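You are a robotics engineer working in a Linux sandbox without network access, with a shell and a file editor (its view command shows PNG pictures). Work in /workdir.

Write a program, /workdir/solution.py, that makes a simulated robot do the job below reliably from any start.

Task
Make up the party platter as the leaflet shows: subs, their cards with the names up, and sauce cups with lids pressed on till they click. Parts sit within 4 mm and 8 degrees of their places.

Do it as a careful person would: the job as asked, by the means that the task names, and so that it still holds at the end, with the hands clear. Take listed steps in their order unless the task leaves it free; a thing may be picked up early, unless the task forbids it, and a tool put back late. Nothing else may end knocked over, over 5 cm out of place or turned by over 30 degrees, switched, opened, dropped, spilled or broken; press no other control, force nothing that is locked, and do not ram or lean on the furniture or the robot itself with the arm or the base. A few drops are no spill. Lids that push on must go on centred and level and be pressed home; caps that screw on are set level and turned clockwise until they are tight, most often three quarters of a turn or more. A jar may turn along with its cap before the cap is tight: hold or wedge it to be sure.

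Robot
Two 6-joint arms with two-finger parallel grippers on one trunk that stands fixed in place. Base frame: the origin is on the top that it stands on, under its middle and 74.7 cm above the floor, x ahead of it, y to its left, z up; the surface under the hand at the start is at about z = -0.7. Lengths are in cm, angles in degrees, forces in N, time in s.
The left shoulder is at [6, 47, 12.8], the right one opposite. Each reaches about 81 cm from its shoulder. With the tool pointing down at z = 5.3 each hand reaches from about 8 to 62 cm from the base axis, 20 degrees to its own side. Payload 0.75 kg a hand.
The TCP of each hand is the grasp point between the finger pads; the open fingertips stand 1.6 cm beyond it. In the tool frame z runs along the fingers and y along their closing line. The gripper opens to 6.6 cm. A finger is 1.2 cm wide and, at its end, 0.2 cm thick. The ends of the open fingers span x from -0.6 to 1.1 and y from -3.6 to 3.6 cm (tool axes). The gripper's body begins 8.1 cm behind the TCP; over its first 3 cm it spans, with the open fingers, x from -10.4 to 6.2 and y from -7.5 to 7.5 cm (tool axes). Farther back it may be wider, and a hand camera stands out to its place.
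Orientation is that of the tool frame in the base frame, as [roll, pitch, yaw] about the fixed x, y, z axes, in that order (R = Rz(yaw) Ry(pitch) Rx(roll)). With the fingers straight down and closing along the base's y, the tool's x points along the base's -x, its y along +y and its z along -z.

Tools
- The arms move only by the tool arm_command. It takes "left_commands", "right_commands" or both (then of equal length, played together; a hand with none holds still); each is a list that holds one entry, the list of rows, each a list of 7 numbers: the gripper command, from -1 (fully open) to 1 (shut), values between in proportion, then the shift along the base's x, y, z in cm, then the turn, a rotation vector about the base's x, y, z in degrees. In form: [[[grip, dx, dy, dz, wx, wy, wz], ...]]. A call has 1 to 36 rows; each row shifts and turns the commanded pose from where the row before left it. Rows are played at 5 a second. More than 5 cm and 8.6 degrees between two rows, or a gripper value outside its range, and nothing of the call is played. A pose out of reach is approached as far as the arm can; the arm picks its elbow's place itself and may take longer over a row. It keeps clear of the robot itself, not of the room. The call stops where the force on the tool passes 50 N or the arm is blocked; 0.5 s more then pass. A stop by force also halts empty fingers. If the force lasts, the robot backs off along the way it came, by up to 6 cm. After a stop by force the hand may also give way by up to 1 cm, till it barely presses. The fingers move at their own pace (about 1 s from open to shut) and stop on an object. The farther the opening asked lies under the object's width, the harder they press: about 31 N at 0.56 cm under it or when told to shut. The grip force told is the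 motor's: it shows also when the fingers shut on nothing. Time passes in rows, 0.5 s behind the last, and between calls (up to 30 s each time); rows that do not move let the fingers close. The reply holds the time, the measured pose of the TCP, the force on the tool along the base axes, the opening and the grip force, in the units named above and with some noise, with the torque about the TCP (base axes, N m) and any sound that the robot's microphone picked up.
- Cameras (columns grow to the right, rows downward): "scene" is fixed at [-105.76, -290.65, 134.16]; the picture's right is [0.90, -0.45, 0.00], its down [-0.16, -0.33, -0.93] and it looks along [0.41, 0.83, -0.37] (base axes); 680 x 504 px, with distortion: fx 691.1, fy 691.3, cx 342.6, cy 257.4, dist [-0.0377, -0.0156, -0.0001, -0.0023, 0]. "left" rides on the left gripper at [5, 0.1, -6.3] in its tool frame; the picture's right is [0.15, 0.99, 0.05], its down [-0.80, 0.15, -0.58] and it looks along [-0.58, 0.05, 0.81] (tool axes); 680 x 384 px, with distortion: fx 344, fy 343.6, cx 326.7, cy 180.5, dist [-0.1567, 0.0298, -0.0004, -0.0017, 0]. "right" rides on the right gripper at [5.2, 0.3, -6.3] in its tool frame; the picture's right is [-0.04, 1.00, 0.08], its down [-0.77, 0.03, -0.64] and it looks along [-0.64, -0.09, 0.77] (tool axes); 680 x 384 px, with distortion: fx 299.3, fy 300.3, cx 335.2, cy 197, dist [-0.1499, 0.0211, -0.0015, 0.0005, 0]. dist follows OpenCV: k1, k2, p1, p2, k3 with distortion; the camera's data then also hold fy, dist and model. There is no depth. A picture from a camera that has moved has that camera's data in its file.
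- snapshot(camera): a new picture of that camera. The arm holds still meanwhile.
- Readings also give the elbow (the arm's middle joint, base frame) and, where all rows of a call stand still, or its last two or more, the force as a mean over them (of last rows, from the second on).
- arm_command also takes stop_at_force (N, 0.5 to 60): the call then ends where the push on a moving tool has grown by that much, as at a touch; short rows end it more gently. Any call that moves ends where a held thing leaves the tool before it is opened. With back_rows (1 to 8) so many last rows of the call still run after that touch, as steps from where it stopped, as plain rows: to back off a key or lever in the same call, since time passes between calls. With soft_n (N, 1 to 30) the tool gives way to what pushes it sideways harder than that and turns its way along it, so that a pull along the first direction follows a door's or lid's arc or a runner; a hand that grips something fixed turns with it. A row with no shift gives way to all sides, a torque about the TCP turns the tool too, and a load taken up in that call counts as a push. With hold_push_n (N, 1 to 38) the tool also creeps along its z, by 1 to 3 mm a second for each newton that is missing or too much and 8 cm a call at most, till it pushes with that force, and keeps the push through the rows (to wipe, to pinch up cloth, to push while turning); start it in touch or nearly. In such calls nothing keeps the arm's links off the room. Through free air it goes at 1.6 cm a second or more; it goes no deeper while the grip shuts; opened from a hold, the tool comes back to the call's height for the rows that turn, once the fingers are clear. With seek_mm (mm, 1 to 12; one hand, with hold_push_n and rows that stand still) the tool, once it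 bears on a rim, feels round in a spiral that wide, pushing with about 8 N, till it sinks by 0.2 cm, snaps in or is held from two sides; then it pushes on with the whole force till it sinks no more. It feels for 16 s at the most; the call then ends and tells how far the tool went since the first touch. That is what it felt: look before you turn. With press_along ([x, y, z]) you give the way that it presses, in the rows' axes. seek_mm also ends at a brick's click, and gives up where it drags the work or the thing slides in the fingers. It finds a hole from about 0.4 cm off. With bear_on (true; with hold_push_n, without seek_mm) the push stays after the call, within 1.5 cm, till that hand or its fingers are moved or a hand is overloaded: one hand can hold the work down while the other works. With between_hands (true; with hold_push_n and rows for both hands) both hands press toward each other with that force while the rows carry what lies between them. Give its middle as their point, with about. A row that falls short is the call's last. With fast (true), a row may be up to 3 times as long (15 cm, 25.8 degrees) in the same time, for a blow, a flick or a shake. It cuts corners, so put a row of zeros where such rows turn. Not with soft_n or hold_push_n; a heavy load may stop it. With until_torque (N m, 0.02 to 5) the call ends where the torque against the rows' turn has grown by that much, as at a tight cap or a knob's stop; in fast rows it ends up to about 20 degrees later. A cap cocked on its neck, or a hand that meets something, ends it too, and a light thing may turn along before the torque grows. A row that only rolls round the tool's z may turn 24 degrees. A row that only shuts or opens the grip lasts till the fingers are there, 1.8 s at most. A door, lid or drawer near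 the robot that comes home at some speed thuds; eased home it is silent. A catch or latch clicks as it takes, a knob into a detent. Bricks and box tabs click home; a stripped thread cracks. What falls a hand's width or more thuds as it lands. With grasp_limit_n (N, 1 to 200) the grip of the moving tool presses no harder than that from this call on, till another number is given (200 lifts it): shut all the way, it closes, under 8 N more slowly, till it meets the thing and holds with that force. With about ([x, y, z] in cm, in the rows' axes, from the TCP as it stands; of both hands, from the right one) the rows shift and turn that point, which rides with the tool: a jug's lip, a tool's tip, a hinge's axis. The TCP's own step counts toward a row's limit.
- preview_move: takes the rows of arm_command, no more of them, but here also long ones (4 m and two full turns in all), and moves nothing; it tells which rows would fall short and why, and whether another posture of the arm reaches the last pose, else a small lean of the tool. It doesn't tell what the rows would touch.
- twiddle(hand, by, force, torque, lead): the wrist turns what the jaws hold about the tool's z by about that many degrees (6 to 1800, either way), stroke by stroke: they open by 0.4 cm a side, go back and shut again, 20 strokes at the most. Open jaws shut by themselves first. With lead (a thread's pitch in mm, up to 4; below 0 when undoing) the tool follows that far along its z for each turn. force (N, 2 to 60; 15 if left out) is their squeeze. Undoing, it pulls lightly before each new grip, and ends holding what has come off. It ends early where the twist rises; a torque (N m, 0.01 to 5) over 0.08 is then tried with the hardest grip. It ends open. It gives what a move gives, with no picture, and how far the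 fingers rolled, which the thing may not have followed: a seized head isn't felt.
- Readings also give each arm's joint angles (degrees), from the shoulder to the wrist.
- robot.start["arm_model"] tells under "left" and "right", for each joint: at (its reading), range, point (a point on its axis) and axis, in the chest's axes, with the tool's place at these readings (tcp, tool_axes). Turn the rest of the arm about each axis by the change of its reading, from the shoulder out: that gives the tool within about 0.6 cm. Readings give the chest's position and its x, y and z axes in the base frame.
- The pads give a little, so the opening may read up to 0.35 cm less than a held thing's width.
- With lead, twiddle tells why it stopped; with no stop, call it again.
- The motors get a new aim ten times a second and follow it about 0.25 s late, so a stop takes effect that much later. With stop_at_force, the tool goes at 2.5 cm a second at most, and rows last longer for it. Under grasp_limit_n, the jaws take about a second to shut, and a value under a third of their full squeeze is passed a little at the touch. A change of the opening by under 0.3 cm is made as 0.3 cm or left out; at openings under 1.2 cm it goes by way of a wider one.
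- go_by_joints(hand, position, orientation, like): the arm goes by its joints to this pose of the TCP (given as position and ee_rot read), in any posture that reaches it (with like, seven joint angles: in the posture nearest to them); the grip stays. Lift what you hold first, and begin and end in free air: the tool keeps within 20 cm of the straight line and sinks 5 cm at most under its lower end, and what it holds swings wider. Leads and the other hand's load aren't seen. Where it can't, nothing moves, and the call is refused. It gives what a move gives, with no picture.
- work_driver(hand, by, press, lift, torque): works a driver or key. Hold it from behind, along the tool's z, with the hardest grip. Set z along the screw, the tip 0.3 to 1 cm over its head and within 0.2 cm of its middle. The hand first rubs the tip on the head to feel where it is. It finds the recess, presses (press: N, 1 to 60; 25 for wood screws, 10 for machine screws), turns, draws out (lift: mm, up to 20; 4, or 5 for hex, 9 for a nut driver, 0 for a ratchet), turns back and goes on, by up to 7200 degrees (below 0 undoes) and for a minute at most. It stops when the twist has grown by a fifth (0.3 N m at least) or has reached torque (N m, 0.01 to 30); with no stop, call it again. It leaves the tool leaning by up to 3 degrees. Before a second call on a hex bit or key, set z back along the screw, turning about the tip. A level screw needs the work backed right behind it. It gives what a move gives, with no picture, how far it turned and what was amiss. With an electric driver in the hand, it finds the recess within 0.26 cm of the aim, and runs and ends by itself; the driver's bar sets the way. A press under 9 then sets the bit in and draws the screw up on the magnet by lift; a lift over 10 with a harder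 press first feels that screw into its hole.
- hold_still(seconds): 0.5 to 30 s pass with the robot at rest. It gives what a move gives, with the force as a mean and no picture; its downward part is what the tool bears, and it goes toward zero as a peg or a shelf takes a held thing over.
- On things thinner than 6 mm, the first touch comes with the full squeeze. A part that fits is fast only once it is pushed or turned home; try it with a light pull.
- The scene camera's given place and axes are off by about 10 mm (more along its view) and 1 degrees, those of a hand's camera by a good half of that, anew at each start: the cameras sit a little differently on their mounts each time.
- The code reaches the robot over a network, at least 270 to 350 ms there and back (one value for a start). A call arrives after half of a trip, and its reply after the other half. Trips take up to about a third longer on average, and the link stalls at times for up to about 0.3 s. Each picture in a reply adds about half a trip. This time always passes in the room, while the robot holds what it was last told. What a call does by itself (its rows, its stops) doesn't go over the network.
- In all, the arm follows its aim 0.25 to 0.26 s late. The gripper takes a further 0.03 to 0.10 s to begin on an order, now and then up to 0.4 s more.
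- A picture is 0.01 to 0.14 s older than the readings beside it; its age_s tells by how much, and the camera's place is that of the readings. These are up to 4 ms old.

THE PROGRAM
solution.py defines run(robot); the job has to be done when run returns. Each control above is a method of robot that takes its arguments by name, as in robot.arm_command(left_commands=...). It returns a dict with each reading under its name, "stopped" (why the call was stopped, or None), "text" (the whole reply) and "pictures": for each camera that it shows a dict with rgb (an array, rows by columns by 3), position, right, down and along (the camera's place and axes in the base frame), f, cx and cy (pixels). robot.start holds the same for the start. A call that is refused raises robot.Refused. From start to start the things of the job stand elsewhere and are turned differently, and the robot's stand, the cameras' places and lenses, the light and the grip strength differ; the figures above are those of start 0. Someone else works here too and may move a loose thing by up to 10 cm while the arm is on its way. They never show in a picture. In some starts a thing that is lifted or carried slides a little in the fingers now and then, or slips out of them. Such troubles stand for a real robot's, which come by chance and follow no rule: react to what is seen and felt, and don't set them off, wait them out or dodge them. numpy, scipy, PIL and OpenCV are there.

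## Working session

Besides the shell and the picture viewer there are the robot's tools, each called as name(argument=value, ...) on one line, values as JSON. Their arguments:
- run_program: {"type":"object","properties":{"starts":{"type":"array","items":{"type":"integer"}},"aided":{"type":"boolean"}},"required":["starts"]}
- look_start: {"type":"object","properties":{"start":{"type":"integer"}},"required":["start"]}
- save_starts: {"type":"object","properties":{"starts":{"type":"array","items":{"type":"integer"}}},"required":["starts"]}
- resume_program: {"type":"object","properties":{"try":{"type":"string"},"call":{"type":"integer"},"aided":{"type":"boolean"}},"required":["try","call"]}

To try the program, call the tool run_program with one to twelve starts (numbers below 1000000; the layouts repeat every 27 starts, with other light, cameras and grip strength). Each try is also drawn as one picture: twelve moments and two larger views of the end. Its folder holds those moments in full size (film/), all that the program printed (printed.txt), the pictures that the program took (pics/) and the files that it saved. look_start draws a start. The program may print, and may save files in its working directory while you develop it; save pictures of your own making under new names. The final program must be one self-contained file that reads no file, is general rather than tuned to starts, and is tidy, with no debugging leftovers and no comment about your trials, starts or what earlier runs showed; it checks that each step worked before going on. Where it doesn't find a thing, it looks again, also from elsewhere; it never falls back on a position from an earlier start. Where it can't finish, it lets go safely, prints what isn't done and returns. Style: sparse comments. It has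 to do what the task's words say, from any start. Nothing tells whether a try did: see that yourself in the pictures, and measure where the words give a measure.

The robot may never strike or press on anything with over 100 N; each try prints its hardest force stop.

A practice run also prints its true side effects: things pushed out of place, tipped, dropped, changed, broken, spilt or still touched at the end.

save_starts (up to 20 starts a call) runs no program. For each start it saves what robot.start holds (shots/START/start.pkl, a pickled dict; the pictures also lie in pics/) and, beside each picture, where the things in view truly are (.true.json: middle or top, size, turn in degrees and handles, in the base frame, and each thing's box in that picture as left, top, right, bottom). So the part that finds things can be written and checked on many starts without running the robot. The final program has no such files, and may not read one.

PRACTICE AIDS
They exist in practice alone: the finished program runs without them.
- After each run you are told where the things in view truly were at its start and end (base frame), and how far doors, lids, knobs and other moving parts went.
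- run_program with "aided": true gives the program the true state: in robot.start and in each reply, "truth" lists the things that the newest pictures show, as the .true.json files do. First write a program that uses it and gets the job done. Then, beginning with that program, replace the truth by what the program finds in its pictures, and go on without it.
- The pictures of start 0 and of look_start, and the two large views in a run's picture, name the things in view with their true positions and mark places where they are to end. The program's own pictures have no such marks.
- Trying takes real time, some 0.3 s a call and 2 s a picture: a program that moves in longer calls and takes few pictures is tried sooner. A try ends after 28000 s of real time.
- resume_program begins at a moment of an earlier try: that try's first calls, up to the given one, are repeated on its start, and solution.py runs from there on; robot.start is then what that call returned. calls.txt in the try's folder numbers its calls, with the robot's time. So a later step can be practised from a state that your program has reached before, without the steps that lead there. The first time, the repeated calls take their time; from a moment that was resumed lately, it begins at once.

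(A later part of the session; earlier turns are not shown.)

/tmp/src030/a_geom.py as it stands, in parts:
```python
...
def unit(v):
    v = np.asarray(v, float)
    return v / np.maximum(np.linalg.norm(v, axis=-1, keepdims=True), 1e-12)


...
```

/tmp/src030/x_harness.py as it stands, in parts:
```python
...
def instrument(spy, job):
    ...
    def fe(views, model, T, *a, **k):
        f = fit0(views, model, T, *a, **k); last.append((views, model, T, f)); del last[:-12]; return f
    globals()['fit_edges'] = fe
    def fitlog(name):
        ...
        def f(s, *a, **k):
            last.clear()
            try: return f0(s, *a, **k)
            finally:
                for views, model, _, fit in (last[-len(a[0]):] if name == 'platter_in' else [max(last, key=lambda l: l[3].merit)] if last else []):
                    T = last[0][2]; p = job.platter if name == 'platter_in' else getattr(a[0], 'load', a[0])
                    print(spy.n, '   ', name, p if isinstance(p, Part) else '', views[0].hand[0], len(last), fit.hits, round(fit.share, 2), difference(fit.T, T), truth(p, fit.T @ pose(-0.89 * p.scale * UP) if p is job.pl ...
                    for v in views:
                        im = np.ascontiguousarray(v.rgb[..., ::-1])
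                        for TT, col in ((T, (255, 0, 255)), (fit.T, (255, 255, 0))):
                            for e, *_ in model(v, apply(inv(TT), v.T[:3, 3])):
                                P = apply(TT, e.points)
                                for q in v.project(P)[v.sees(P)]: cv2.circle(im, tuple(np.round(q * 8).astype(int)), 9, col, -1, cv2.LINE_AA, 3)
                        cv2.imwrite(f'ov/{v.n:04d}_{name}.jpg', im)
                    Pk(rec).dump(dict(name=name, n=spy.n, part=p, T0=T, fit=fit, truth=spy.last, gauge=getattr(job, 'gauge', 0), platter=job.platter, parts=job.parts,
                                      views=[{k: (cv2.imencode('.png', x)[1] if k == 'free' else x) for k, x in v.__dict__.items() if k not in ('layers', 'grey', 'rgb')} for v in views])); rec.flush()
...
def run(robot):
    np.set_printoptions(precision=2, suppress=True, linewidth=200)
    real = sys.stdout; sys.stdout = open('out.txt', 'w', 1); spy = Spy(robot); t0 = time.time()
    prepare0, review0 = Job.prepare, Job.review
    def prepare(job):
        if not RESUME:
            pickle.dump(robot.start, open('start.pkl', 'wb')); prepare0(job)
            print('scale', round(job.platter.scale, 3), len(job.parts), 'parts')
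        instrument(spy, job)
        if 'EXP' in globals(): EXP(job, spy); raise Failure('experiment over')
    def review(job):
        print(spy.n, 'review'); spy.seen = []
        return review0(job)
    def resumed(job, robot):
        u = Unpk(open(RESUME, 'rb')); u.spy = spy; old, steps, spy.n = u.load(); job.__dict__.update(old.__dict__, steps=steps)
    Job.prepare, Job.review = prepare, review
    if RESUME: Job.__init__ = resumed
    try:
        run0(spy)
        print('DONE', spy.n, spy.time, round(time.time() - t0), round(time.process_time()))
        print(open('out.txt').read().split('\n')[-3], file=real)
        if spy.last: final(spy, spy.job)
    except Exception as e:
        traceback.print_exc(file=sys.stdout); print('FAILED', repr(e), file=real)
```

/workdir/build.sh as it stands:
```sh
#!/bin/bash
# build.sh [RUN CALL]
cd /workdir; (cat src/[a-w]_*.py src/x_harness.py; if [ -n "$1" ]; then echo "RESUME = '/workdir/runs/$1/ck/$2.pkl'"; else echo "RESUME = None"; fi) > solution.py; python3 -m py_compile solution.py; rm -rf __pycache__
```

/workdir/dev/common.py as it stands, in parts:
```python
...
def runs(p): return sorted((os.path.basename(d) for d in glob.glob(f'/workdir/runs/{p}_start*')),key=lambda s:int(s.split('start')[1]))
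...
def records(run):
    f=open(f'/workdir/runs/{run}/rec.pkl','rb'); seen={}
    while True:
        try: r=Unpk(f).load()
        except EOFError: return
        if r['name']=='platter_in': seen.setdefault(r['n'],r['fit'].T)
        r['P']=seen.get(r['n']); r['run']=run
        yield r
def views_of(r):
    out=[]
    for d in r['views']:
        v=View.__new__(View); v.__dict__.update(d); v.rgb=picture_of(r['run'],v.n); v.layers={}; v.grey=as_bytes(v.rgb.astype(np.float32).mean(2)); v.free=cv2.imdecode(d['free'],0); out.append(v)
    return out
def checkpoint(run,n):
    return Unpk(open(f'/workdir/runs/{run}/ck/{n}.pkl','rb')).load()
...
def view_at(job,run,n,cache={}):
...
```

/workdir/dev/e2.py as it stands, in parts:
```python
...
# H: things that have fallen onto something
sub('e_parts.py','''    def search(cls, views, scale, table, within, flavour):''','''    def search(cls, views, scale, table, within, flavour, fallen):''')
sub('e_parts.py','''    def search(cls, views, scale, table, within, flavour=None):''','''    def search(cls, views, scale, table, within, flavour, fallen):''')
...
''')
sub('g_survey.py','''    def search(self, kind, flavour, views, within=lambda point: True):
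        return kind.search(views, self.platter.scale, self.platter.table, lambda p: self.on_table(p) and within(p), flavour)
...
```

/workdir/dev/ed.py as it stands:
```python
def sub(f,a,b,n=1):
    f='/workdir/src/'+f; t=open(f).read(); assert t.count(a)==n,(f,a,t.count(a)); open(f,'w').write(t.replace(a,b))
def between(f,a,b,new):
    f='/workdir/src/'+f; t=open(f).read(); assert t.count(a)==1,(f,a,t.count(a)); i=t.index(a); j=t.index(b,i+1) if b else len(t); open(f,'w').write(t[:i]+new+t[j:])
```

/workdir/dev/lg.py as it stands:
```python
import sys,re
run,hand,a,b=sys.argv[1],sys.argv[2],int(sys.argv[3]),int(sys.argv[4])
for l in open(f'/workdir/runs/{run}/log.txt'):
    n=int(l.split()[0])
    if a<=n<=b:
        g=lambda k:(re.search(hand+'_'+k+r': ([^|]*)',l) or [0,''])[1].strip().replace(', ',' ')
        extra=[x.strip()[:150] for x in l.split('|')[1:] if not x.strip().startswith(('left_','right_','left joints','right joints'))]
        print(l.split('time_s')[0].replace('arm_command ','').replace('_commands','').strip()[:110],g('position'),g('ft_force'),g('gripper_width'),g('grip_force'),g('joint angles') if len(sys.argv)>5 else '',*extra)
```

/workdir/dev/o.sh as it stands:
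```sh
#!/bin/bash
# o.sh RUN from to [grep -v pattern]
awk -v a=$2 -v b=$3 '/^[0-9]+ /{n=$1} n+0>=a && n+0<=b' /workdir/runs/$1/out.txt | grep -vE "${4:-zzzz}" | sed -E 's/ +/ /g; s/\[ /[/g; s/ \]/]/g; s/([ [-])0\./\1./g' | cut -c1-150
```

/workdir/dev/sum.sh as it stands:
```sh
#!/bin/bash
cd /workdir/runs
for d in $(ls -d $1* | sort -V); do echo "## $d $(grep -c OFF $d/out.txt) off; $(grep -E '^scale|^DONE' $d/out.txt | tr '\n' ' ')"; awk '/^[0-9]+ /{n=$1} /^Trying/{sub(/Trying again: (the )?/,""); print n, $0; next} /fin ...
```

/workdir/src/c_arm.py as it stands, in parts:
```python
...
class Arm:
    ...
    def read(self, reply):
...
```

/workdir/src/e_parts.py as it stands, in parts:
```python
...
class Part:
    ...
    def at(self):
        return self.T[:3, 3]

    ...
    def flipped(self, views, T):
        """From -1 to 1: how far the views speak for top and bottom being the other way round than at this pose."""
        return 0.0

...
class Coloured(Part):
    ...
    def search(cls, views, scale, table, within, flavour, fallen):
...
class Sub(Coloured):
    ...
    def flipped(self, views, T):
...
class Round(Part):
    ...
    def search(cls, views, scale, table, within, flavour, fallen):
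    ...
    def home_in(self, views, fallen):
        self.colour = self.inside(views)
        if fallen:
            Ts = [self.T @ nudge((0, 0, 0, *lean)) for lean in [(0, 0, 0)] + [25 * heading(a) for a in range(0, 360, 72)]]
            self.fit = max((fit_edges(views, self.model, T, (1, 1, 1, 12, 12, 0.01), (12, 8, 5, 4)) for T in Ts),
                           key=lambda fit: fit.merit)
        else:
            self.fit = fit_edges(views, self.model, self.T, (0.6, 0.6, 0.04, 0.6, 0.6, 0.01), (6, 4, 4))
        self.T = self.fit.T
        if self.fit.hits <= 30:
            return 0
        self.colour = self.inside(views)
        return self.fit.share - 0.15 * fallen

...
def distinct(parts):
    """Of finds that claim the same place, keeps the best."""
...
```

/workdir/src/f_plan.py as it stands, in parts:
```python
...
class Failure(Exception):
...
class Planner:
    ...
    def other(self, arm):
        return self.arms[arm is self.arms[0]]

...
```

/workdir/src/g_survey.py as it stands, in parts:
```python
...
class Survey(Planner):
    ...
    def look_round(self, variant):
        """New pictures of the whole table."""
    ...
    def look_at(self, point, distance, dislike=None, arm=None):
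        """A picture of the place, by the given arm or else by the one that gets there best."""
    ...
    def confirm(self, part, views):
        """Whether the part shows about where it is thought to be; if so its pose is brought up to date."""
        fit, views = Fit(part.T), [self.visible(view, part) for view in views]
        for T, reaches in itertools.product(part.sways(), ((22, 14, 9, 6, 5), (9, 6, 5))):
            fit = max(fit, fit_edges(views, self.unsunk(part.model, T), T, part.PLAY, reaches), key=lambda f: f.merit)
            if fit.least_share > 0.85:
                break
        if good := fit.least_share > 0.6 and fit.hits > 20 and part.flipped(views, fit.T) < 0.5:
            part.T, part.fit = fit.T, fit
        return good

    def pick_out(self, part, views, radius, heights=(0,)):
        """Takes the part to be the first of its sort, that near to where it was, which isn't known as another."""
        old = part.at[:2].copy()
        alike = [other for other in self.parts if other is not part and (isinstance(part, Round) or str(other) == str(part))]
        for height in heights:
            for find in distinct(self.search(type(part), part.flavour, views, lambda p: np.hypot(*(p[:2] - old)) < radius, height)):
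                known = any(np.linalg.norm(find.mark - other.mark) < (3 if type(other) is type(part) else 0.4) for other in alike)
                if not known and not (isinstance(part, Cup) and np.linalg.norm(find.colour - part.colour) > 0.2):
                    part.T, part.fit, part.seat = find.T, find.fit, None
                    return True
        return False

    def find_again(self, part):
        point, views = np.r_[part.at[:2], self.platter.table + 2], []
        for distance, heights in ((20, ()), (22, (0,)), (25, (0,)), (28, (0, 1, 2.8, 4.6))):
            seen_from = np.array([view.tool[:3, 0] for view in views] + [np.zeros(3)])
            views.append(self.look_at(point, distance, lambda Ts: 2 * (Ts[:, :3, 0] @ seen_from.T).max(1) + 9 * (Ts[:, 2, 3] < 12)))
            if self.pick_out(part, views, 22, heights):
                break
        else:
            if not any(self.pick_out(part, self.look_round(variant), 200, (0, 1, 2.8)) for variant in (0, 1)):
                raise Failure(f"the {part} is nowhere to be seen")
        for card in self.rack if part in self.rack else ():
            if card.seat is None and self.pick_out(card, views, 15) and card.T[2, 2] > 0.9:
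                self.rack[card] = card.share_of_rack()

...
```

View /tmp/m597.png

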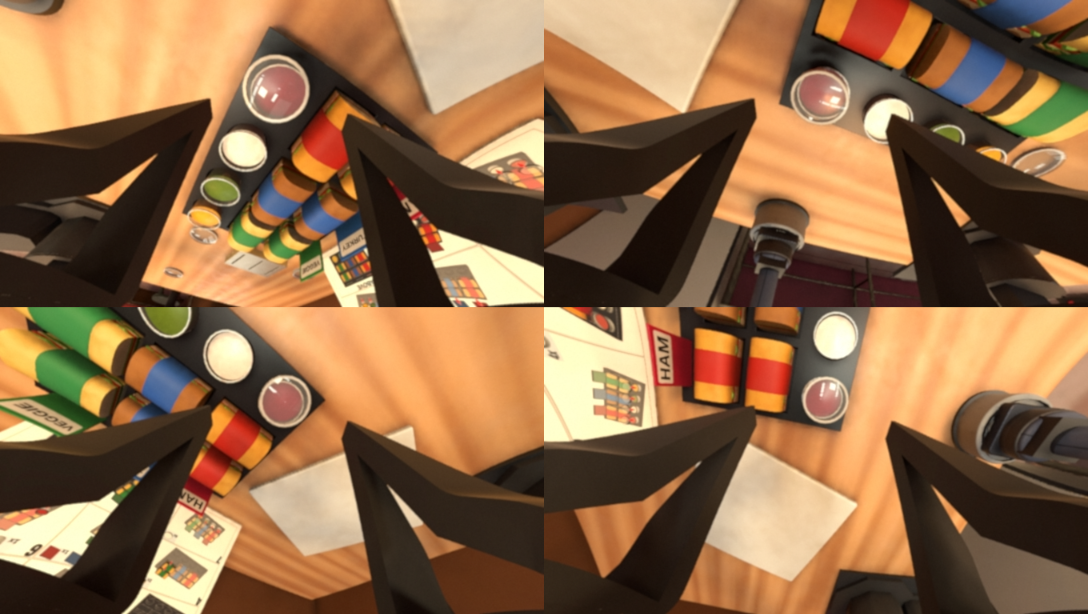

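```bash
cd /workdir/dev && cat > e3.py <<'E'
from ed import *
sub('e_parts.py','''        if self.fit.hits <= 30:''','''        if self.fit.hits <= (66 if fallen else 30):''')
between('g_survey.py','''        for height in heights:
            for find in distinct''','''        for card in self.rack if''','''        finds = [self.search(type(part), part.flavour, views, lambda p: np.hypot(*(p[:2] - old)) < radius, z) for z in heights]
        for find in distinct(sum(finds, [])):
            known = any(np.linalg.norm(find.mark - other.mark) < (3 if type(other) is type(part) else 0.35) for other in alike)
            if not known and not (isinstance(part, Cup) and np.linalg.norm(find.colour - part.colour) > 0.2):
                part.T, part.fit, part.seat = find.T, find.fit, None
                return True
        return False

    def find_again(self, part):
        point, views, anywhere = np.r_[part.at[:2], self.platter.table + 2], [], (0, 1, 2.8, 4.6)

        def dislike(Ts):
            cameras = Ts @ np.mean([arm.mount for arm in self.arms], 0)
            return 9 * (Ts[:, 2, 3] < 12) + 9 * (unit(cameras[:, :3, 3] - point)[:, 2] < 0.78) + sum(
                0.5 * Ts[:, :3, 0] @ view.tool[:3, 0] + 4 * np.exp(-np.sum((cameras - view.T)[:, :2, 3] ** 2, 1) / 100)
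                for view in views)

        for distance, heights in ((20, ()), (22, (0,)), (25, (0,)), (28, anywhere), (34, (0,)), (34, anywhere)):
            views.append(self.look_at(point, distance, dislike))
            if self.pick_out(part, views, distance, heights):
                break
        else:
            if not any(self.pick_out(part, views + self.look_round(variant), 200, anywhere) for variant in (0, 1)):
                raise Failure(f"the {part} is nowhere to be seen")
''')
# harness: log what was adopted
t=open('/workdir/src/x_harness.py').read()
t=t.replace("last.append((views, model, T, f)); del last[:-12]; return f","last.append((views, model, T, f)); del last[:-40]; return f")
t=t.replace("[max(last, key=lambda l: l[3].merit)]","[max(last, key=lambda l: l[3].merit + 1e3 * (l[3].T is getattr(a[0], 'load', a[0]).T))]")
t=t.replace("job.__dict__.update(old.__dict__, steps=steps)","job.__dict__.update(old.__dict__, steps=steps, reserved=[])")
t=t.replace("print(open('out.txt').read().split('\\n')[-3], file=real)","print(open('out.txt').read().split('\\n')[-3][:70], file=real)")
open('/workdir/src/x_harness.py','w').write(t)
E
python3 e3.py && cat > t2.py <<'E'
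from common import *
run='030_start22'
job,steps,n=checkpoint(run,130); job.reserved=[]
views=[v for n in range(134,138) if (v:=view_at(job,run,n))]
for f in distinct(job.search(Sub,'ham',views,lambda p:np.hypot(*(p[:2]-(36,71)))<22)): print(f.T,f.fit.hits,f.fit.share,f.flipped(views,f.T))
out=[]
for run in runs('030'):
    for r in records(run):
        if r['name']=='confirm' and isinstance(r['part'],Sub) and r['fit'].share>0.6:
            fl=r['part'].flipped(views_of(r),r['fit'].T)
            if fl>0.1: out.append((run[9:],r['n'],round(fl,2)))
print(out)
E
python3 t2.py; cd ..; ./build.sh
```

```text
[[ 0.97 -0.02  0.24 36.34]
 [ 0.24 -0.02 -0.97 71.6 ]
 [ 0.02  1.   -0.02  1.52]
 [ 0.    0.    0.    1.  ]] 72 0.8780487804878049 -0.9118342
[('3', 249, np.float32(0.13)), ('3', 1713, np.float32(0.21)), ('4', 821, np.float32(0.24)), ('6', 234, np.float32(0.16)), ('6', 284, np.float32(0.1)), ('8', 210, np.float32(0.14)), ('8', 620, np.float32(0.2)), ('16', 722, np.float32(0.44)), ('16', 724, np.float32(0.57)), ('18', 215, np.float32(0.27)), ('18', 722, np.float32(0.24)), ('18', 729, np.float32(0.34)), ('18', 729, np.float32(0.33)), ('18', 731, np.float32(0.36)), ('18', 731, np.float32(0.33)), ('18', 733, np.float32(0.34)), ('18', 733, np.float32(0.36)), ('18', 735, np.float32(0.39)), ('19', 786, np.float32(0.22)), ('22', 139, np.float32(0.69)), ('22', 141, np.float32(0.79)), ('22', 161, np.float32(0.7)), ('22', 165, np.float32(0.55)), ('22', 167, np.float32(0.64)), ('22', 169, np.float32(0.55)), ('22', 173, np.float32(0.52)), ('22', 177, np.float32(0.68)), ('22', 180, np.float32(0.74)), ('22', 182, np.float32(0.6)), ('22', 186, np.float32(0.77)), ('22', 189, np.float32(0.83)), ('22', 207, np.float32(0.61)), ('22', 212, np.float32(0.6)), ('22', 216, np.float32(0.6))]
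```

```bash
cd /workdir/dev && python3 - <<'E'
from ed import *
sub('g_survey.py','''        if good := fit.least_share > 0.6 and fit.hits > 20 and part.flipped(views, fit.T) < 0.5:
''','''        right_way_up = part.seat is not None or part.flipped(views, fit.T) < 0.5
        if good := fit.least_share > 0.6 and fit.hits > 20 and right_way_up:
''')
E
cd ..; ./build.sh
```

```text
(no output)
```

run_program(starts=[11,22,91,1,2,3,6,27], aided=true)

```text
start 11: the program ran to its end; ended at 1528 s after 746 calls; force stops 0; side effects: none; picture: runs/031_start11/film.png
truly, at the start (base frame, cm): party platter middle [39.0, -8.7, 0.8], turned -88.0 degrees; ham sub middle [13.7, 10.3, 2.9], turned -137.0 degrees; ham sub middle [29.6, 14.2, 3.4], turned 126.0 degrees; ham card middle [42.6, -33.3, 3.9], turned 94.0 degrees; turkey sub middle [30.6, 26.3, 3.4], turned -71.0 degrees; turkey sub middle [55.9, 26.4, 2.4], turned -80.0 degrees; turkey card middle [51.0, -32.7, 3.9], turned 94.0 degrees; veggie sub middle [37.5, 17.2, 3.4], turned 141.0 degrees; veggie sub middle [11.8, 21.9, 2.7], turned -45.0 degrees; veggie card middle [46.8, -33.0, 3.9], turned 94.0 degrees; marinara sauce cup middle [26.6, -44.4, 1.6], turned -146.0 degrees; garlic sauce cup middle [43.7, -55.7, 1.6], turned 12.0 degrees; pesto sauce cup middle [18.0, -5.8, 1.6], turned -123.0 degrees; honey mustard sauce cup middle [26.0, -31.0, 1.6], turned -100.0 degrees; sauce lid middle [34.4, -27.3, 0.4], turned 36.0 degrees; sauce lid middle [32.6, -57.6, 0.4], turned -41.0 degrees
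truly, at the end (base frame, cm): party platter middle [38.8, -8.9, 0.8], turned -89.0 degrees; ham sub middle [44.1, 0.3, 2.6], turned -88.0 degrees; ham sub middle [37.5, 0.2, 2.6], turned 91.0 degrees; ham card middle [48.9, 0.6, 3.9], turned -89.0 degrees; turkey sub middle [37.6, -9.0, 2.6], turned 89.0 degrees; turkey sub middle [44.4, -8.8, 2.6], turned 91.0 degrees; turkey card middle [49.1, -8.7, 3.9], turned -89.0 degrees; veggie sub middle [37.9, -18.3, 2.6], turned 91.0 degrees; veggie sub middle [44.3, -18.0, 2.6], turned 91.0 degrees; veggie card middle [49.1, -17.8, 3.9], turned 91.0 degrees; marinara sauce cup middle [30.4, 1.3, 2.0], turned -131.0 degrees; garlic sauce cup middle [30.7, -5.7, 2.0], turned 65.0 degrees; pesto sauce cup middle [30.9, -12.7, 2.0], turned -160.0 degrees; honey mustard sauce cup middle [31.1, -19.5, 2.0], turned -107.0 degrees; sauce lid middle [31.1, -19.5, 3.5], turned -37.0 degrees; sauce lid middle [30.7, -5.7, 3.5], turned 35.0 degrees
The platter is made up.

start 22: the program ran to its end; ended at 1573 s after 765 calls; force stops 0; side effects: none; picture: runs/031_start22/film.png
truly, at the start (base frame, cm): party platter middle [42.2, 10.8, 0.0], turned -97.0 degrees; ham sub middle [22.2, 24.4, 1.4], turned 175.0 degrees; ham sub middle [36.5, 71.5, 1.6], turned 14.0 degrees; ham card middle [35.7, -9.5, 3.1], turned -114.0 degrees; turkey sub middle [27.4, 43.9, 2.7], turned -5.0 degrees; turkey sub middle [58.0, 48.1, 1.4], turned -25.0 degrees; turkey card middle [39.5, -11.2, 3.1], turned -114.0 degrees; veggie sub middle [47.8, 40.4, 2.7], turned 74.0 degrees; veggie sub middle [33.8, 35.9, 2.7], turned -85.0 degrees; veggie card middle [43.3, -12.9, 3.1], turned 66.0 degrees; marinara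 sauce cup middle [20.4, 2.4, 0.8], turned -150.0 degrees; garlic sauce cup middle [36.0, -18.8, 0.8], turned 63.0 degrees; pesto sauce cup middle [43.7, -26.7, 0.8], turned 21.0 degrees; honey mustard sauce cup middle [60.2, -18.3, 0.8], turned 49.0 degrees; sauce lid middle [18.2, -17.7, -0.4], turned 41.0 degrees; sauce lid middle [36.7, -34.9, -0.4], turned -117.0 degrees
truly, at the end (base frame, cm): party platter middle [42.3, 11.0, 0.0], turned -96.0 degrees; ham sub middle [48.7, 19.3, 1.8], turned 84.0 degrees; ham sub middle [42.1, 20.1, 1.8], turned 84.0 degrees; ham card middle [53.1, 19.0, 3.1], turned -96.0 degrees; turkey sub middle [41.3, 11.1, 1.8], turned -95.0 degrees; turkey sub middle [47.6, 10.6, 1.8], turned -96.0 degrees; turkey card middle [51.8, 9.9, 3.0], turned -96.0 degrees; veggie sub middle [40.1, 2.0, 1.8], turned 83.0 degrees; veggie sub middle [46.6, 1.4, 1.8], turned 84.0 degrees; veggie card middle [50.8, 0.9, 3.0], turned 84.0 degrees; marinara sauce cup middle [35.7, 22.0, 1.1], turned -106.0 degrees; garlic sauce cup middle [34.7, 15.4, 1.1], turned -113.0 degrees; pesto sauce cup middle [33.9, 8.3, 1.1], turned -166.0 degrees; honey mustard sauce cup middle [33.5, 1.6, 1.1], turned 66.0 degrees; sauce lid middle [35.7, 22.0, 2.6], turned -33.0 degrees; sauce lid middle [33.9, 8.3, 2.6], turned 72.0 degrees
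The platter is made up.

start 91: the program ran to its end; ended at 1735 s after 863 calls; force stops 0; side effects: pp ham0 broken; picture: runs/031_start91/film.png
truly, at the start (base frame, cm): party platter middle [38.8, 0.0, 0.6], turned -84.0 degrees; ham sub middle [17.4, 26.7, 2.2], turned 16.0 degrees; ham sub middle [16.6, 17.0, 2.2], turned -52.0 degrees; ham card middle [48.6, -29.4, 4.0], turned 98.0 degrees; turkey sub middle [52.9, 40.3, 3.3], turned 130.0 degrees; turkey sub middle [38.3, 57.6, 2.2], turned -174.0 degrees; turkey card middle [53.2, -28.7, 4.0], turned -82.0 degrees; veggie sub middle [47.9, 26.0, 3.3], turned -102.0 degrees; veggie sub middle [22.7, 41.7, 2.7], turned 104.0 degrees; veggie card middle [57.8, -28.0, 4.0], turned -82.0 degrees; marinara sauce cup middle [25.4, -44.5, 1.5], turned -154.0 degrees; garlic sauce cup middle [16.4, 3.6, 1.5], turned 113.0 degrees; pesto sauce cup middle [50.9, -48.6, 1.5], turned 102.0 degrees; honey mustard sauce cup middle [12.6, -11.4, 1.5], turned -173.0 degrees; sauce lid middle [14.3, -20.3, 0.2], turned 98.0 degrees; sauce lid middle [32.1, -58.0, 0.2], turned 115.0 degrees
truly, at the end (base frame, cm): party platter middle [38.9, 0.3, 0.6], turned -83.0 degrees; ham sub middle [43.5, 11.0, 2.6], turned -83.0 degrees; ham sub middle [36.4, 10.3, 2.6], turned -83.0 degrees; ham card middle [48.8, 11.7, 4.0], turned 97.0 degrees; turkey sub middle [44.7, 1.0, 2.6], turned -83.0 degrees; turkey sub middle [37.6, 0.2, 2.6], turned 98.0 degrees; turkey card middle [49.8, 1.7, 4.0], turned -83.0 degrees; veggie sub middle [38.9, -9.7, 2.6], turned 97.0 degrees; veggie sub middle [46.1, -9.0, 2.6], turned -83.0 degrees; veggie card middle [51.0, -8.5, 4.0], turned -83.0 degrees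; marinara sauce cup middle [28.9, 10.6, 1.9], turned 68.0 degrees; garlic sauce cup middle [29.7, 2.9, 1.9], turned 159.0 degrees; pesto sauce cup middle [30.7, -4.4, 1.9], turned 154.0 degrees; honey mustard sauce cup middle [31.7, -12.1, 1.9], turned 156.0 degrees; sauce lid middle [30.7, -4.4, 3.5], turned 83.0 degrees; sauce lid middle [31.7, -12.1, 3.5], turned -163.0 degrees
The platter is made up.

start 1: the program ran to its end; ended at 1531 s after 762 calls; force stops 0; side effects: none; picture: runs/031_start1/film.png
truly, at the start (base frame, cm): party platter middle [34.7, 16.3, 0.7], turned -79.0 degrees; ham sub middle [34.0, 43.8, 3.5], turned -124.0 degrees; ham sub middle [24.8, 60.5, 3.5], turned 48.0 degrees; ham card middle [49.8, -8.6, 4.2], turned -83.0 degrees; turkey sub middle [24.0, 43.2, 3.5], turned 97.0 degrees; turkey sub middle [44.7, 48.8, 3.5], turned -38.0 degrees; turkey card middle [45.0, -9.2, 4.2], turned -83.0 degrees; veggie sub middle [44.8, 59.4, 3.5], turned -169.0 degrees; veggie sub middle [15.0, 20.7, 2.3], turned -75.0 degrees; veggie card middle [40.3, -9.7, 4.2], turned 97.0 degrees; marinara sauce cup middle [30.2, -14.1, 1.6], turned 14.0 degrees; garlic sauce cup middle [39.4, -28.4, 1.6], turned -46.0 degrees; honey mustard sauce cup middle [18.6, -13.2, 1.6], turned 174.0 degrees; sauce lid middle [16.2, 2.8, 0.3], turned -47.0 degrees; sauce lid middle [29.4, -27.5, 0.3], turned 7.0 degrees; sauce lid middle [54.4, -30.1, 0.3], turned 43.0 degrees
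truly, at the end (base frame, cm): party platter middle [34.7, 16.3, 0.7], turned -78.0 degrees; ham sub middle [38.7, 27.8, 2.8], turned 102.0 degrees; ham sub middle [31.3, 26.4, 2.8], turned -78.0 degrees; ham card middle [43.3, 28.9, 4.2], turned -78.0 degrees; turkey sub middle [40.6, 17.5, 2.8], turned 102.0 degrees; turkey sub middle [33.4, 16.1, 2.8], turned -78.0 degrees; turkey card middle [45.6, 18.6, 4.2], turned -78.0 degrees; veggie sub middle [35.6, 5.9, 2.8], turned 102.0 degrees; veggie sub middle [42.8, 7.3, 2.8], turned -78.0 degrees; veggie card middle [47.6, 8.3, 4.2], turned 102.0 degrees; marinara sauce cup middle [23.4, 26.0, 2.0], turned 123.0 degrees; garlic sauce cup middle [24.9, 18.1, 2.0], turned 136.0 degrees; pesto sauce cup middle [26.5, 10.4, 2.0], turned -52.0 degrees; honey mustard sauce cup middle [28.3, 2.9, 2.0], turned 149.0 degrees; sauce lid middle [23.4, 26.0, 3.7], turned 2.0 degrees; sauce lid middle [24.9, 18.1, 3.7], turned -125.0 degrees
The platter is made up.

start 2: the program ran to its end; ended at 1518 s after 716 calls; force stops 0; side effects: none; picture: runs/031_start2/film.png
truly, at the start (base frame, cm): party platter middle [35.2, -11.0, 0.2], turned -92.0 degrees; ham sub middle [37.9, 42.0, 1.9], turned 142.0 degrees; ham sub middle [41.0, 27.5, 3.0], turned -11.0 degrees; ham card middle [37.2, -37.0, 3.7], turned 85.0 degrees; turkey sub middle [37.6, 16.7, 3.0], turned -108.0 degrees; turkey sub middle [18.6, 27.7, 2.6], turned -8.0 degrees; turkey card middle [46.6, -37.9, 3.7], turned -95.0 degrees; veggie sub middle [54.9, 21.0, 1.9], turned 4.0 degrees; veggie sub middle [15.3, 9.8, 1.9], turned -148.0 degrees; veggie card middle [41.9, -37.5, 3.7], turned 85.0 degrees; marinara sauce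 cup middle [12.2, -27.5, 1.1], turned 173.0 degrees; garlic sauce cup middle [26.6, -43.7, 1.1], turned 71.0 degrees; pesto sauce cup middle [12.2, -7.5, 1.1], turned 149.0 degrees; honey mustard sauce cup middle [19.0, -50.5, 1.1], turned 94.0 degrees; sauce lid middle [25.0, -61.9, -0.2], turned -91.0 degrees; sauce lid middle [27.7, -33.6, -0.2], turned 26.0 degrees
truly, at the end (base frame, cm): party platter middle [35.2, -11.2, 0.2], turned -93.0 degrees; ham sub middle [34.6, -1.0, 2.3], turned 87.0 degrees; ham sub middle [41.6, -1.2, 2.3], turned -92.0 degrees; ham card middle [46.4, -1.5, 3.7], turned -93.0 degrees; turkey sub middle [41.3, -11.5, 2.3], turned -93.0 degrees; turkey sub middle [33.9, -11.1, 2.3], turned 87.0 degrees; turkey card middle [46.5, -11.8, 3.7], turned -93.0 degrees; veggie sub middle [40.8, -21.7, 2.3], turned -93.0 degrees; veggie sub middle [33.4, -21.5, 2.3], turned -92.0 degrees; veggie card middle [45.7, -21.8, 3.7], turned 88.0 degrees; marinara sauce cup middle [26.8, 0.6, 1.5], turned 132.0 degrees; garlic sauce cup middle [26.4, -7.2, 1.5], turned 92.0 degrees; pesto sauce cup middle [26.3, -14.7, 1.5], turned 101.0 degrees; honey mustard sauce cup middle [25.7, -22.4, 1.5], turned -43.0 degrees; sauce lid middle [26.3, -14.7, 3.2], turned -19.0 degrees; sauce lid middle [26.4, -7.2, 3.2], turned 52.0 degrees
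The platter is made up.

start 3: the program ran to its end; ended at 1403 s after 665 calls; force stops 0; side effects: none; picture: runs/031_start3/film.png
truly, at the start (base frame, cm): party platter middle [31.3, 7.6, 0.7], turned 1.0 degrees; ham sub middle [16.4, 35.0, 2.4], turned -107.0 degrees; ham sub middle [33.4, 44.5, 3.6], turned -76.0 degrees; ham card middle [52.2, -12.7, 4.3], turned -88.0 degrees; turkey sub middle [30.5, 25.7, 3.6], turned 4.0 degrees; turkey sub middle [48.9, 53.0, 2.4], turned 127.0 degrees; turkey card middle [47.4, -12.9, 4.3], turned -88.0 degrees; veggie sub middle [56.9, 40.9, 2.4], turned 113.0 degrees; veggie sub middle [27.2, 37.9, 3.6], turned 143.0 degrees; veggie card middle [42.6, -13.1, 4.3], turned 92.0 degrees; marinara sauce cup middle [27.7, -19.1, 1.6], turned -55.0 degrees; garlic sauce cup middle [19.3, -16.1, 1.6], turned -175.0 degrees; pesto sauce cup middle [63.6, -28.1, 1.6], turned -5.0 degrees; honey mustard sauce cup middle [37.7, -21.1, 1.6], turned -101.0 degrees; sauce lid middle [18.9, -37.1, 0.3], turned -147.0 degrees; sauce lid middle [11.3, -27.7, 0.3], turned -171.0 degrees
truly, at the end (base frame, cm): party platter middle [31.2, 7.6, 0.7], turned 1.0 degrees; ham sub middle [20.7, 6.2, 2.9], turned -179.0 degrees; ham sub middle [20.4, 13.6, 2.9], turned 1.0 degrees; ham card middle [20.4, 18.7, 4.3], turned 1.0 degrees; turkey sub middle [31.2, 6.3, 2.9], turned 2.0 degrees; turkey sub middle [31.0, 13.8, 2.9], turned -179.0 degrees; turkey card middle [31.0, 18.9, 4.3], turned -178.0 degrees; veggie sub middle [41.7, 6.6, 2.9], turned 1.0 degrees; veggie sub middle [41.5, 14.0, 2.9], turned -178.0 degrees; veggie card middle [41.3, 19.1, 4.3], turned -179.0 degrees; marinara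 sauce cup middle [19.7, -1.9, 2.1], turned -18.0 degrees; garlic sauce cup middle [27.3, -1.6, 2.1], turned 164.0 degrees; pesto sauce cup middle [35.2, -1.6, 2.1], turned 11.0 degrees; honey mustard sauce cup middle [43.1, -1.3, 2.1], turned -92.0 degrees; sauce lid middle [43.1, -1.3, 3.8], turned 34.0 degrees; sauce lid middle [35.2, -1.6, 3.8], turned 147.0 degrees
The platter is made up.

start 6: the program ran to its end; ended at 2045 s after 951 calls; force stops 0; side effects: none; picture: runs/031_start6/film.png
truly, at the start (base frame, cm): party platter middle [40.6, -7.0, 0.4], turned -68.0 degrees; ham sub middle [32.0, 33.4, 3.2], turned 29.0 degrees; ham sub middle [20.2, 31.9, 3.2], turned 152.0 degrees; ham card middle [42.0, -36.5, 3.6], turned -74.0 degrees; turkey sub middle [29.9, 16.4, 3.2], turned -169.0 degrees; turkey sub middle [50.6, 29.7, 2.9], turned 18.0 degrees; turkey card middle [50.3, -34.2, 3.6], turned 106.0 degrees; veggie sub middle [18.0, 6.5, 2.0], turned 126.0 degrees; veggie sub middle [19.8, 21.5, 2.4], turned -93.0 degrees; veggie card middle [46.1, -35.4, 3.6], turned -74.0 degrees; marinara sauce cup middle [24.1, -24.5, 1.3], turned -132.0 degrees; garlic sauce cup middle [16.4, -32.0, 1.3], turned 178.0 degrees; pesto sauce cup middle [37.3, -59.3, 1.3], turned 79.0 degrees; honey mustard sauce cup middle [19.0, -6.0, 1.3], turned -114.0 degrees; sauce lid middle [30.8, -49.0, 0.1], turned 140.0 degrees; sauce lid middle [34.1, -41.8, 0.1], turned 175.0 degrees
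truly, at the end (base frame, cm): party platter middle [40.6, -7.0, 0.4], turned -68.0 degrees; ham sub middle [36.0, 1.4, 2.3], turned -68.0 degrees; ham sub middle [42.3, 3.7, 2.3], turned 112.0 degrees; ham card middle [46.5, 5.4, 3.6], turned 112.0 degrees; turkey sub middle [39.6, -7.4, 2.3], turned 112.0 degrees; turkey sub middle [45.7, -5.1, 2.3], turned -68.0 degrees; turkey card middle [50.2, -3.3, 3.6], turned 112.0 degrees; veggie sub middle [43.2, -16.1, 2.3], turned 112.0 degrees; veggie sub middle [49.3, -13.7, 2.3], turned -67.0 degrees; veggie card middle [53.6, -12.0, 3.6], turned 112.0 degrees; marinara sauce cup middle [29.2, -0.1, 1.6], turned -154.0 degrees; garlic sauce cup middle [31.8, -6.6, 1.6], turned -137.0 degrees; pesto sauce cup middle [34.5, -13.6, 1.6], turned 168.0 degrees; honey mustard sauce cup middle [37.1, -20.0, 1.6], turned -129.0 degrees; sauce lid middle [34.5, -13.6, 3.2], turned -152.0 degrees; sauce lid middle [31.8, -6.6, 3.2], turned -124.0 degrees
The platter is made up.

start 27: the program ran to its end; ended at 1497 s after 693 calls; force stops 0; side effects: none; picture: runs/031_start27/film.png
truly, at the start (base frame, cm): party platter middle [35.4, -4.3, 0.1], turned -88.0 degrees; ham sub middle [12.6, -1.2, 1.8], turned 5.0 degrees; ham sub middle [41.7, 50.4, 1.8], turned -160.0 degrees; ham card middle [41.7, -28.9, 3.6], turned -102.0 degrees; turkey sub middle [31.3, 20.2, 3.0], turned 2.0 degrees; turkey sub middle [41.3, 20.1, 3.0], turned 88.0 degrees; turkey card middle [51.0, -30.9, 3.6], turned -102.0 degrees; veggie sub middle [43.7, 31.0, 3.0], turned 176.0 degrees; veggie sub middle [24.3, 34.8, 3.0], turned 32.0 degrees; veggie card middle [46.3, -29.9, 3.6], turned -102.0 degrees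; marinara sauce cup middle [28.2, -60.7, 1.0], turned -17.0 degrees; garlic sauce cup middle [19.7, -35.0, 1.0], turned -59.0 degrees; pesto sauce cup middle [17.9, -9.0, 1.0], turned -93.0 degrees; honey mustard sauce cup middle [18.8, -26.7, 1.0], turned -168.0 degrees; sauce lid middle [25.4, -48.9, -0.2], turned -170.0 degrees; sauce lid middle [59.9, -48.9, -0.2], turned 13.0 degrees
truly, at the end (base frame, cm): party platter middle [35.4, -4.4, 0.1], turned -88.0 degrees; ham sub middle [33.7, 6.0, 2.2], turned -88.0 degrees; ham sub middle [41.2, 6.2, 2.2], turned 92.0 degrees; ham card middle [46.2, 6.2, 3.6], turned 92.0 degrees; turkey sub middle [41.5, -4.3, 2.2], turned 92.0 degrees; turkey sub middle [34.2, -4.4, 2.2], turned 92.0 degrees; turkey card middle [46.6, -4.0, 3.6], turned 92.0 degrees; veggie sub middle [34.4, -14.8, 2.2], turned -88.0 degrees; veggie sub middle [41.8, -14.4, 2.2], turned -88.0 degrees; veggie card middle [46.8, -14.3, 3.6], turned -88.0 degrees; marinara sauce cup middle [26.1, 6.8, 1.5], turned 0.0 degrees; garlic sauce cup middle [26.4, -0.8, 1.5], turned -94.0 degrees; pesto sauce cup middle [26.4, -8.6, 1.5], turned -98.0 degrees; honey mustard sauce cup middle [26.9, -16.3, 1.5], turned 163.0 degrees; sauce lid middle [26.4, -8.6, 3.1], turned -78.0 degrees; sauce lid middle [26.9, -16.3, 3.1], turned 81.0 degrees
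The platter is made up.
```

```bash
cd /workdir && dev/sum.sh 031 130 14; dev/o.sh 031_start91 100 200 'platter_in' | head -60
```

```text
## 031_start1 0 off; scale 1.015 17 parts DONE 762 1530.5 1390 56 
FINAL su1.3 su1.3 su1.7 su0.8 su1.3 su1.1 ca3.1/t5 ca1.9 ca3.8/t5 cu0.5 cu2.0 cu2.0 cu0.9 li0.5 li2.0 li77.5 li156.6;
## 031_start2 1 off; scale 0.988 17 parts DONE 716 1517.9 1348 62 
118   !! stopped in row 8 (left hand): the held thing left the tool; the commanded pose is now the measured one  ;118 stopped in row 8 (left hand): the held thing left the tool; the commanded pose is now the measured one;119 find_again ;180 ham sub doesn't sit right;227   !! None  True;542   !! stopped in row 6 (right hand): the held thing left the tool; the commanded pose is now the measured one  ;542 stopped in row 6 (right hand): the held thing left the tool; the commanded pose is now the measured one;543 find_again ;FINAL su2.0 su1.3 su0.9 su0.6 su1.2 su1.8 ca3.7/t5 ca2.8/t4 ca1.6 cu2.6 cu3.5 cu1.8 cu1.4 li80.2 li3.5 li1.8 li75.9;
## 031_start3 0 off; scale 1.014 17 parts DONE 665 1403.0 1281 60 
FINAL su2.3 su0.9 su0.9 su0.3 su0.7 su1.0 ca1.4 ca0.2 ca1.7 cu2.9 cu1.2 cu2.2 cu1.1 li156.9 li77.9 li2.2 li1.1;
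## 031_start6 7 off; scale 0.913 17 parts DONE 951 2045.0 2050 63 
445 veggie card can't be put down as it is held;FINAL su1.4 su1.0 su1.9 su0.8 su0.5 su1.6 ca1.6 ca1.9 ca0.8 cu1.8 cu2.0 cu2.8 cu0.9 li70.0 li2.0 li2.8 li68.3;
## 031_start11 2 off; scale 0.893 17 parts DONE 746 1528.2 1412 64 
700 lid of the honey mustard cup didn't click;FINAL su1.1 su0.9 su1.6 su1.1 su1.0 su1.8 ca3.1/t5 ca3.3/t5 ca2.2 cu2.5 cu1.5 cu1.9 cu1.1 li70.9 li1.5 li68.2 li1.1;
## 031_start22 2 off; scale 0.884 17 parts DONE 765 1572.7 1453 62 
523 marinara cup doesn't sit right;FINAL su2.3 su1.0 su1.7 su1.1 su1.1 su1.4 ca0.5 ca3.3/t5 ca3.7/t5 cu2.2 cu1.7 cu2.0 cu1.6 li2.2 li68.1 li2.0 li67.7;
## 031_start27 0 off; scale 0.999 17 parts DONE 693 1497.2 1339 76 
137 ham sub lies out of reach;151   !! None  True;161 find_again ;375 find_platter_again ;FINAL su1.1 su1.6 su1.1 su0.8 su1.0 su1.1 ca1.0 ca0.5 ca1.1 cu1.6 cu0.7 cu2.0 cu0.9 li155.6 li77.8 li2.0 li0.9;
## 031_start91 0 off; scale 0.98 17 parts DONE 863 1735.3 1663 70 
121   !! stopped in row 5 (left hand): the held thing left the tool; the commanded pose is now the measured one  ;121 stopped in row 5 (left hand): the held thing left the tool; the commanded pose is now the measured one;122 find_again ;FINAL su1.1 su1.2 su1.3 su0.9 su0.4 su1.9 ca2.8/t5 ca0.8 ca1.0 cu1.0 cu1.2 cu1.6 cu1.1 li151.1 li74.8 li1.6 li1.1;
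109 make_leg == ham sub left cost .3 last True at [17.03 17.21 2.13] lean 1 t 158.1
111 confirm ham sub l 1 40 1.0 [.07 .03 .16 .68 -.68 -.15] | err [.14 .02 .21] yaw 0 tilt 2/0
114 confirm ham sub l 1 80 1.0 [-. -.04 -.11 -1.11 -1.42 .19] | err [.14 -.02 .11] yaw 1 tilt 3/0
119 move 9 [.03 .05 .04 .17 -.22 -.03] F [-. -1. 2.] 
121 !! stopped in row 5 (left hand): the held thing left the tool; the commanded pose is now the measured one 
Trying again: stopped in row 5 (left hand): the held thing left the tool; the commanded pose is now the measured one
122 find_again 
126 make_leg == ham sub left cost .5 last True at [17.77 26.97 2.11] lean 1 t 220.6
128 confirm ham sub l 1 42 1.0 [.04 .06 .21 1.88 .26 -.06] | err [.04 .1 .24] yaw -0 tilt 3/0
130 confirm ham sub l 1 84 .98 [.04 -.04 -.14 2.01 -1.26 .09] | err [.08 .06 .1] yaw -0 tilt 5/0
133 move 9 [-. .1 -.04 -.1 .04 -.1] F [. -. 2.] 
140 check_hold ham sub l 1 76 .94 [.01 .02 -.5 .65 .15 -.15] | err [.03 .03 .04] yaw -0 tilt 1/2
147 move 5 [-.01 -.07 .15 -.34 -.24 -.07] F [1. -1. 1.] 
148 move 3 [-.1 -. -.02 .03 .15 -.08] F [-2. 2. 1.] 
148 release w 4.09
153 confirm ham sub l 2 66 .87 [-. -.02 -.1 -1.14 1.58 .49] | err [.2 .09 .03] yaw -0 tilt 2/0
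153 make_leg == ham sub left cost .7 last True at [17.46 17.57 2.16] lean 4 t 275.2
156 confirm ham sub l 2 0 .0 [. . . . . .] | err [4.29 -4.25 .09] yaw 0 tilt 4/0
156 find_again 
160 make_leg == ham sub left cost .7 last True at [13.19 21.74 2.16] lean 1 t 295.2
162 confirm ham sub l 1 42 1.0 [. -.04 .12 -1.17 .64 .07] | err [.03 -.12 .21] yaw 0 tilt 2/0
164 confirm ham sub l 1 84 .98 [.05 .02 -.11 -2.41 .98 -.21] | err [.08 -.1 .1] yaw -0 tilt 5/0
167 move 10 [-.02 .03 -.09 -.16 .22 .1] F [1. -. 2.] 
174 check_hold ham sub l 1 75 .89 [-. .04 -.21 -.35 .02 -.43] | err [.03 -.04 .01] yaw -0 tilt 1/1
181 move 4 [.03 .05 -.06 .1 .21 -.16] F [. -. 1.] 
182 move 3 [-.04 .08 -.03 .01 . -.08] F [1. -1. 1.] 
182 release w 4.42
187 confirm ham sub l 2 62 .82 [-.02 .1 -.02 -.89 -.5 .27] | err [.12 .02 .11] yaw 1 tilt 1/0
187 make_leg == turkey sub left cost 1.2 last True at [53.23 40.56 3.14] lean 8 t 348.9
190 confirm turkey sub l 1 42 1.0 [-.06 -.04 .12 .29 .84 .3] | err [-.1 -.01 .09] yaw -0 tilt 2/0
193 confirm turkey sub l 1 84 1.0 [.06 .01 -.11 -2.32 .86 -.27] | err [-.04 . -.02] yaw -0 tilt 4/0
198 move 9 [.02 -.11 .2 .07 -.2 -.36] F [. -. 2.] 
```

```bash
cd /workdir && python3 dev/lg.py 031_start91 left 119 150 | grep -v snapshot | cut -c1-140; python3 dev/lg.py 031_start91 left 167 171 | grep -v snapshot | cut -c1-140
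```

```text
119 {'left': (11, -1.0)} None [16.91 17.34 3.42] [0.1 -2.0 1.9] 6.61 0.0 
120 {'left': (4, 1.0), 'grasp_limit_n': 4.0} None [16.94 17.39 3.34] [0.4 -1.3 1.6] 4.65 2.6 
121 {'left': (5, 1.0)} stopped in row 5 (left hand): the held thing left the tool; the commanded pose is now t [16.91 17.3 6.17] [-0.2 1.2 -
122 {'left': (4, 1.0), 'grasp_limit_n': 4.0} None [16.96 17.26 6.27] [-0.6 1.4 1.8] 0.0 25.7 
123 {'left': (11, -1.0)} None [15.01 18.19 13.63] [0.0 -0.5 -3.0] 6.61 0.0 
125 {'left': (27, -1.0)} None [22.28 16.42 14.81] [-3.6 4.1 -1.2] 6.61 0.0 
127 {'left': (21, -1.0)} None [17.1 27.31 9.56] [2.4 -2.0 -0.2] 6.61 0.0 
129 {'left': (21, -1.0)} None [17.61 26.93 8.61] [-0.5 -0.1 2.7] 6.61 0.1 
131 {'left': (3, -1.0)} None [17.57 26.72 7.88] [-1.2 3.3 -0.5] 6.61 0.1 
132 {'left': (3, -1.0)} None [17.57 26.76 7.88] [0.8 -1.1 -1.8] 6.61 0.0 
133 {'left': (11, -1.0)} None [17.63 27.27 3.39] [0.7 0.3 1.9] 6.61 0.1 
134 {'left': (4, 1.0), 'grasp_limit_n': 4.0} None [17.67 27.44 3.2] [0.3 1.0 2.1] 4.62 6.6 
135 {'left': (5, 1.0)} None [17.58 27.52 5.75] [0.4 0.2 -3.1] 4.0 0.8 
136 {'left': (25, 1.0)} None [43.42 10.69 5.83] [-0.3 -0.2 0.0] 4.09 4.3 
137 {'left': (3, 1.0)} None [43.6 10.69 5.93] [-5.2 4.8 -1.1] 4.09 3.9 
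138 {'right': (25, -1.0)} None [43.6 10.69 5.93] [-6.3 5.6 -1.0] 4.09 3.5 
141 {'left': (2, 1.0)} None [43.53 10.64 5.59] [7.3 -6.7 -2.1] 4.09 4.5 
142 {'left': (3, 1.0)} None [43.55 10.62 5.59] [-0.9 1.2 -3.0] 4.09 4.2 
143 {'left': (3, 1.0)} None [43.41 10.57 5.59] [-2.9 2.5 -1.8] 4.09 3.7 
144 {'left': (3, 1.0)} None [43.53 10.68 5.57] [-1.4 0.6 -2.2] 4.09 4.1 
145 {'left': (3, 1.0)} None [43.59 10.65 5.83] [-3.8 3.9 -1.3] 4.09 4.4 
146 {'left': (3, 1.0)} None [43.61 10.57 5.82] [2.7 -2.1 -0.2] 4.09 4.3 
147 {'left': (7, 1.0)} None [43.57 10.57 4.89] [0.5 -1.2 1.2] 4.09 4.2 
148 {'left': (5, 1.0)} None [43.48 10.64 4.17] [-1.3 1.5 0.7] 4.09 3.7 
149 {'left': (1, -0.91)} None [43.51 10.67 4.14] [-3.7 2.5 1.0] 6.3 0.0 
150 {'left': (8, -0.91)} None [43.36 10.84 9.19] [1.3 -0.8 -2.2] 6.3 0.1 
167 {'left': (12, -1.0)} None [13.07 21.74 3.34] [-0.2 -0.4 2.9] 6.61 0.0 
168 {'left': (4, 1.0), 'grasp_limit_n': 5.2} None [12.98 21.81 3.23] [1.5 -0.9 3.5] 4.45 5.0 
169 {'left': (5, 1.0)} None [12.83 22.0 5.52] [0.4 0.1 -4.2] 4.42 3.6 
170 {'left': (20, 1.0)} None [36.39 10.15 6.08] [-1.1 -2.1 1.2] 4.42 3.9 
171 {'right': (36, -1.0)} None [36.39 10.16 6.07] [-0.2 -0.3 1.6] 4.42 3.8 
```

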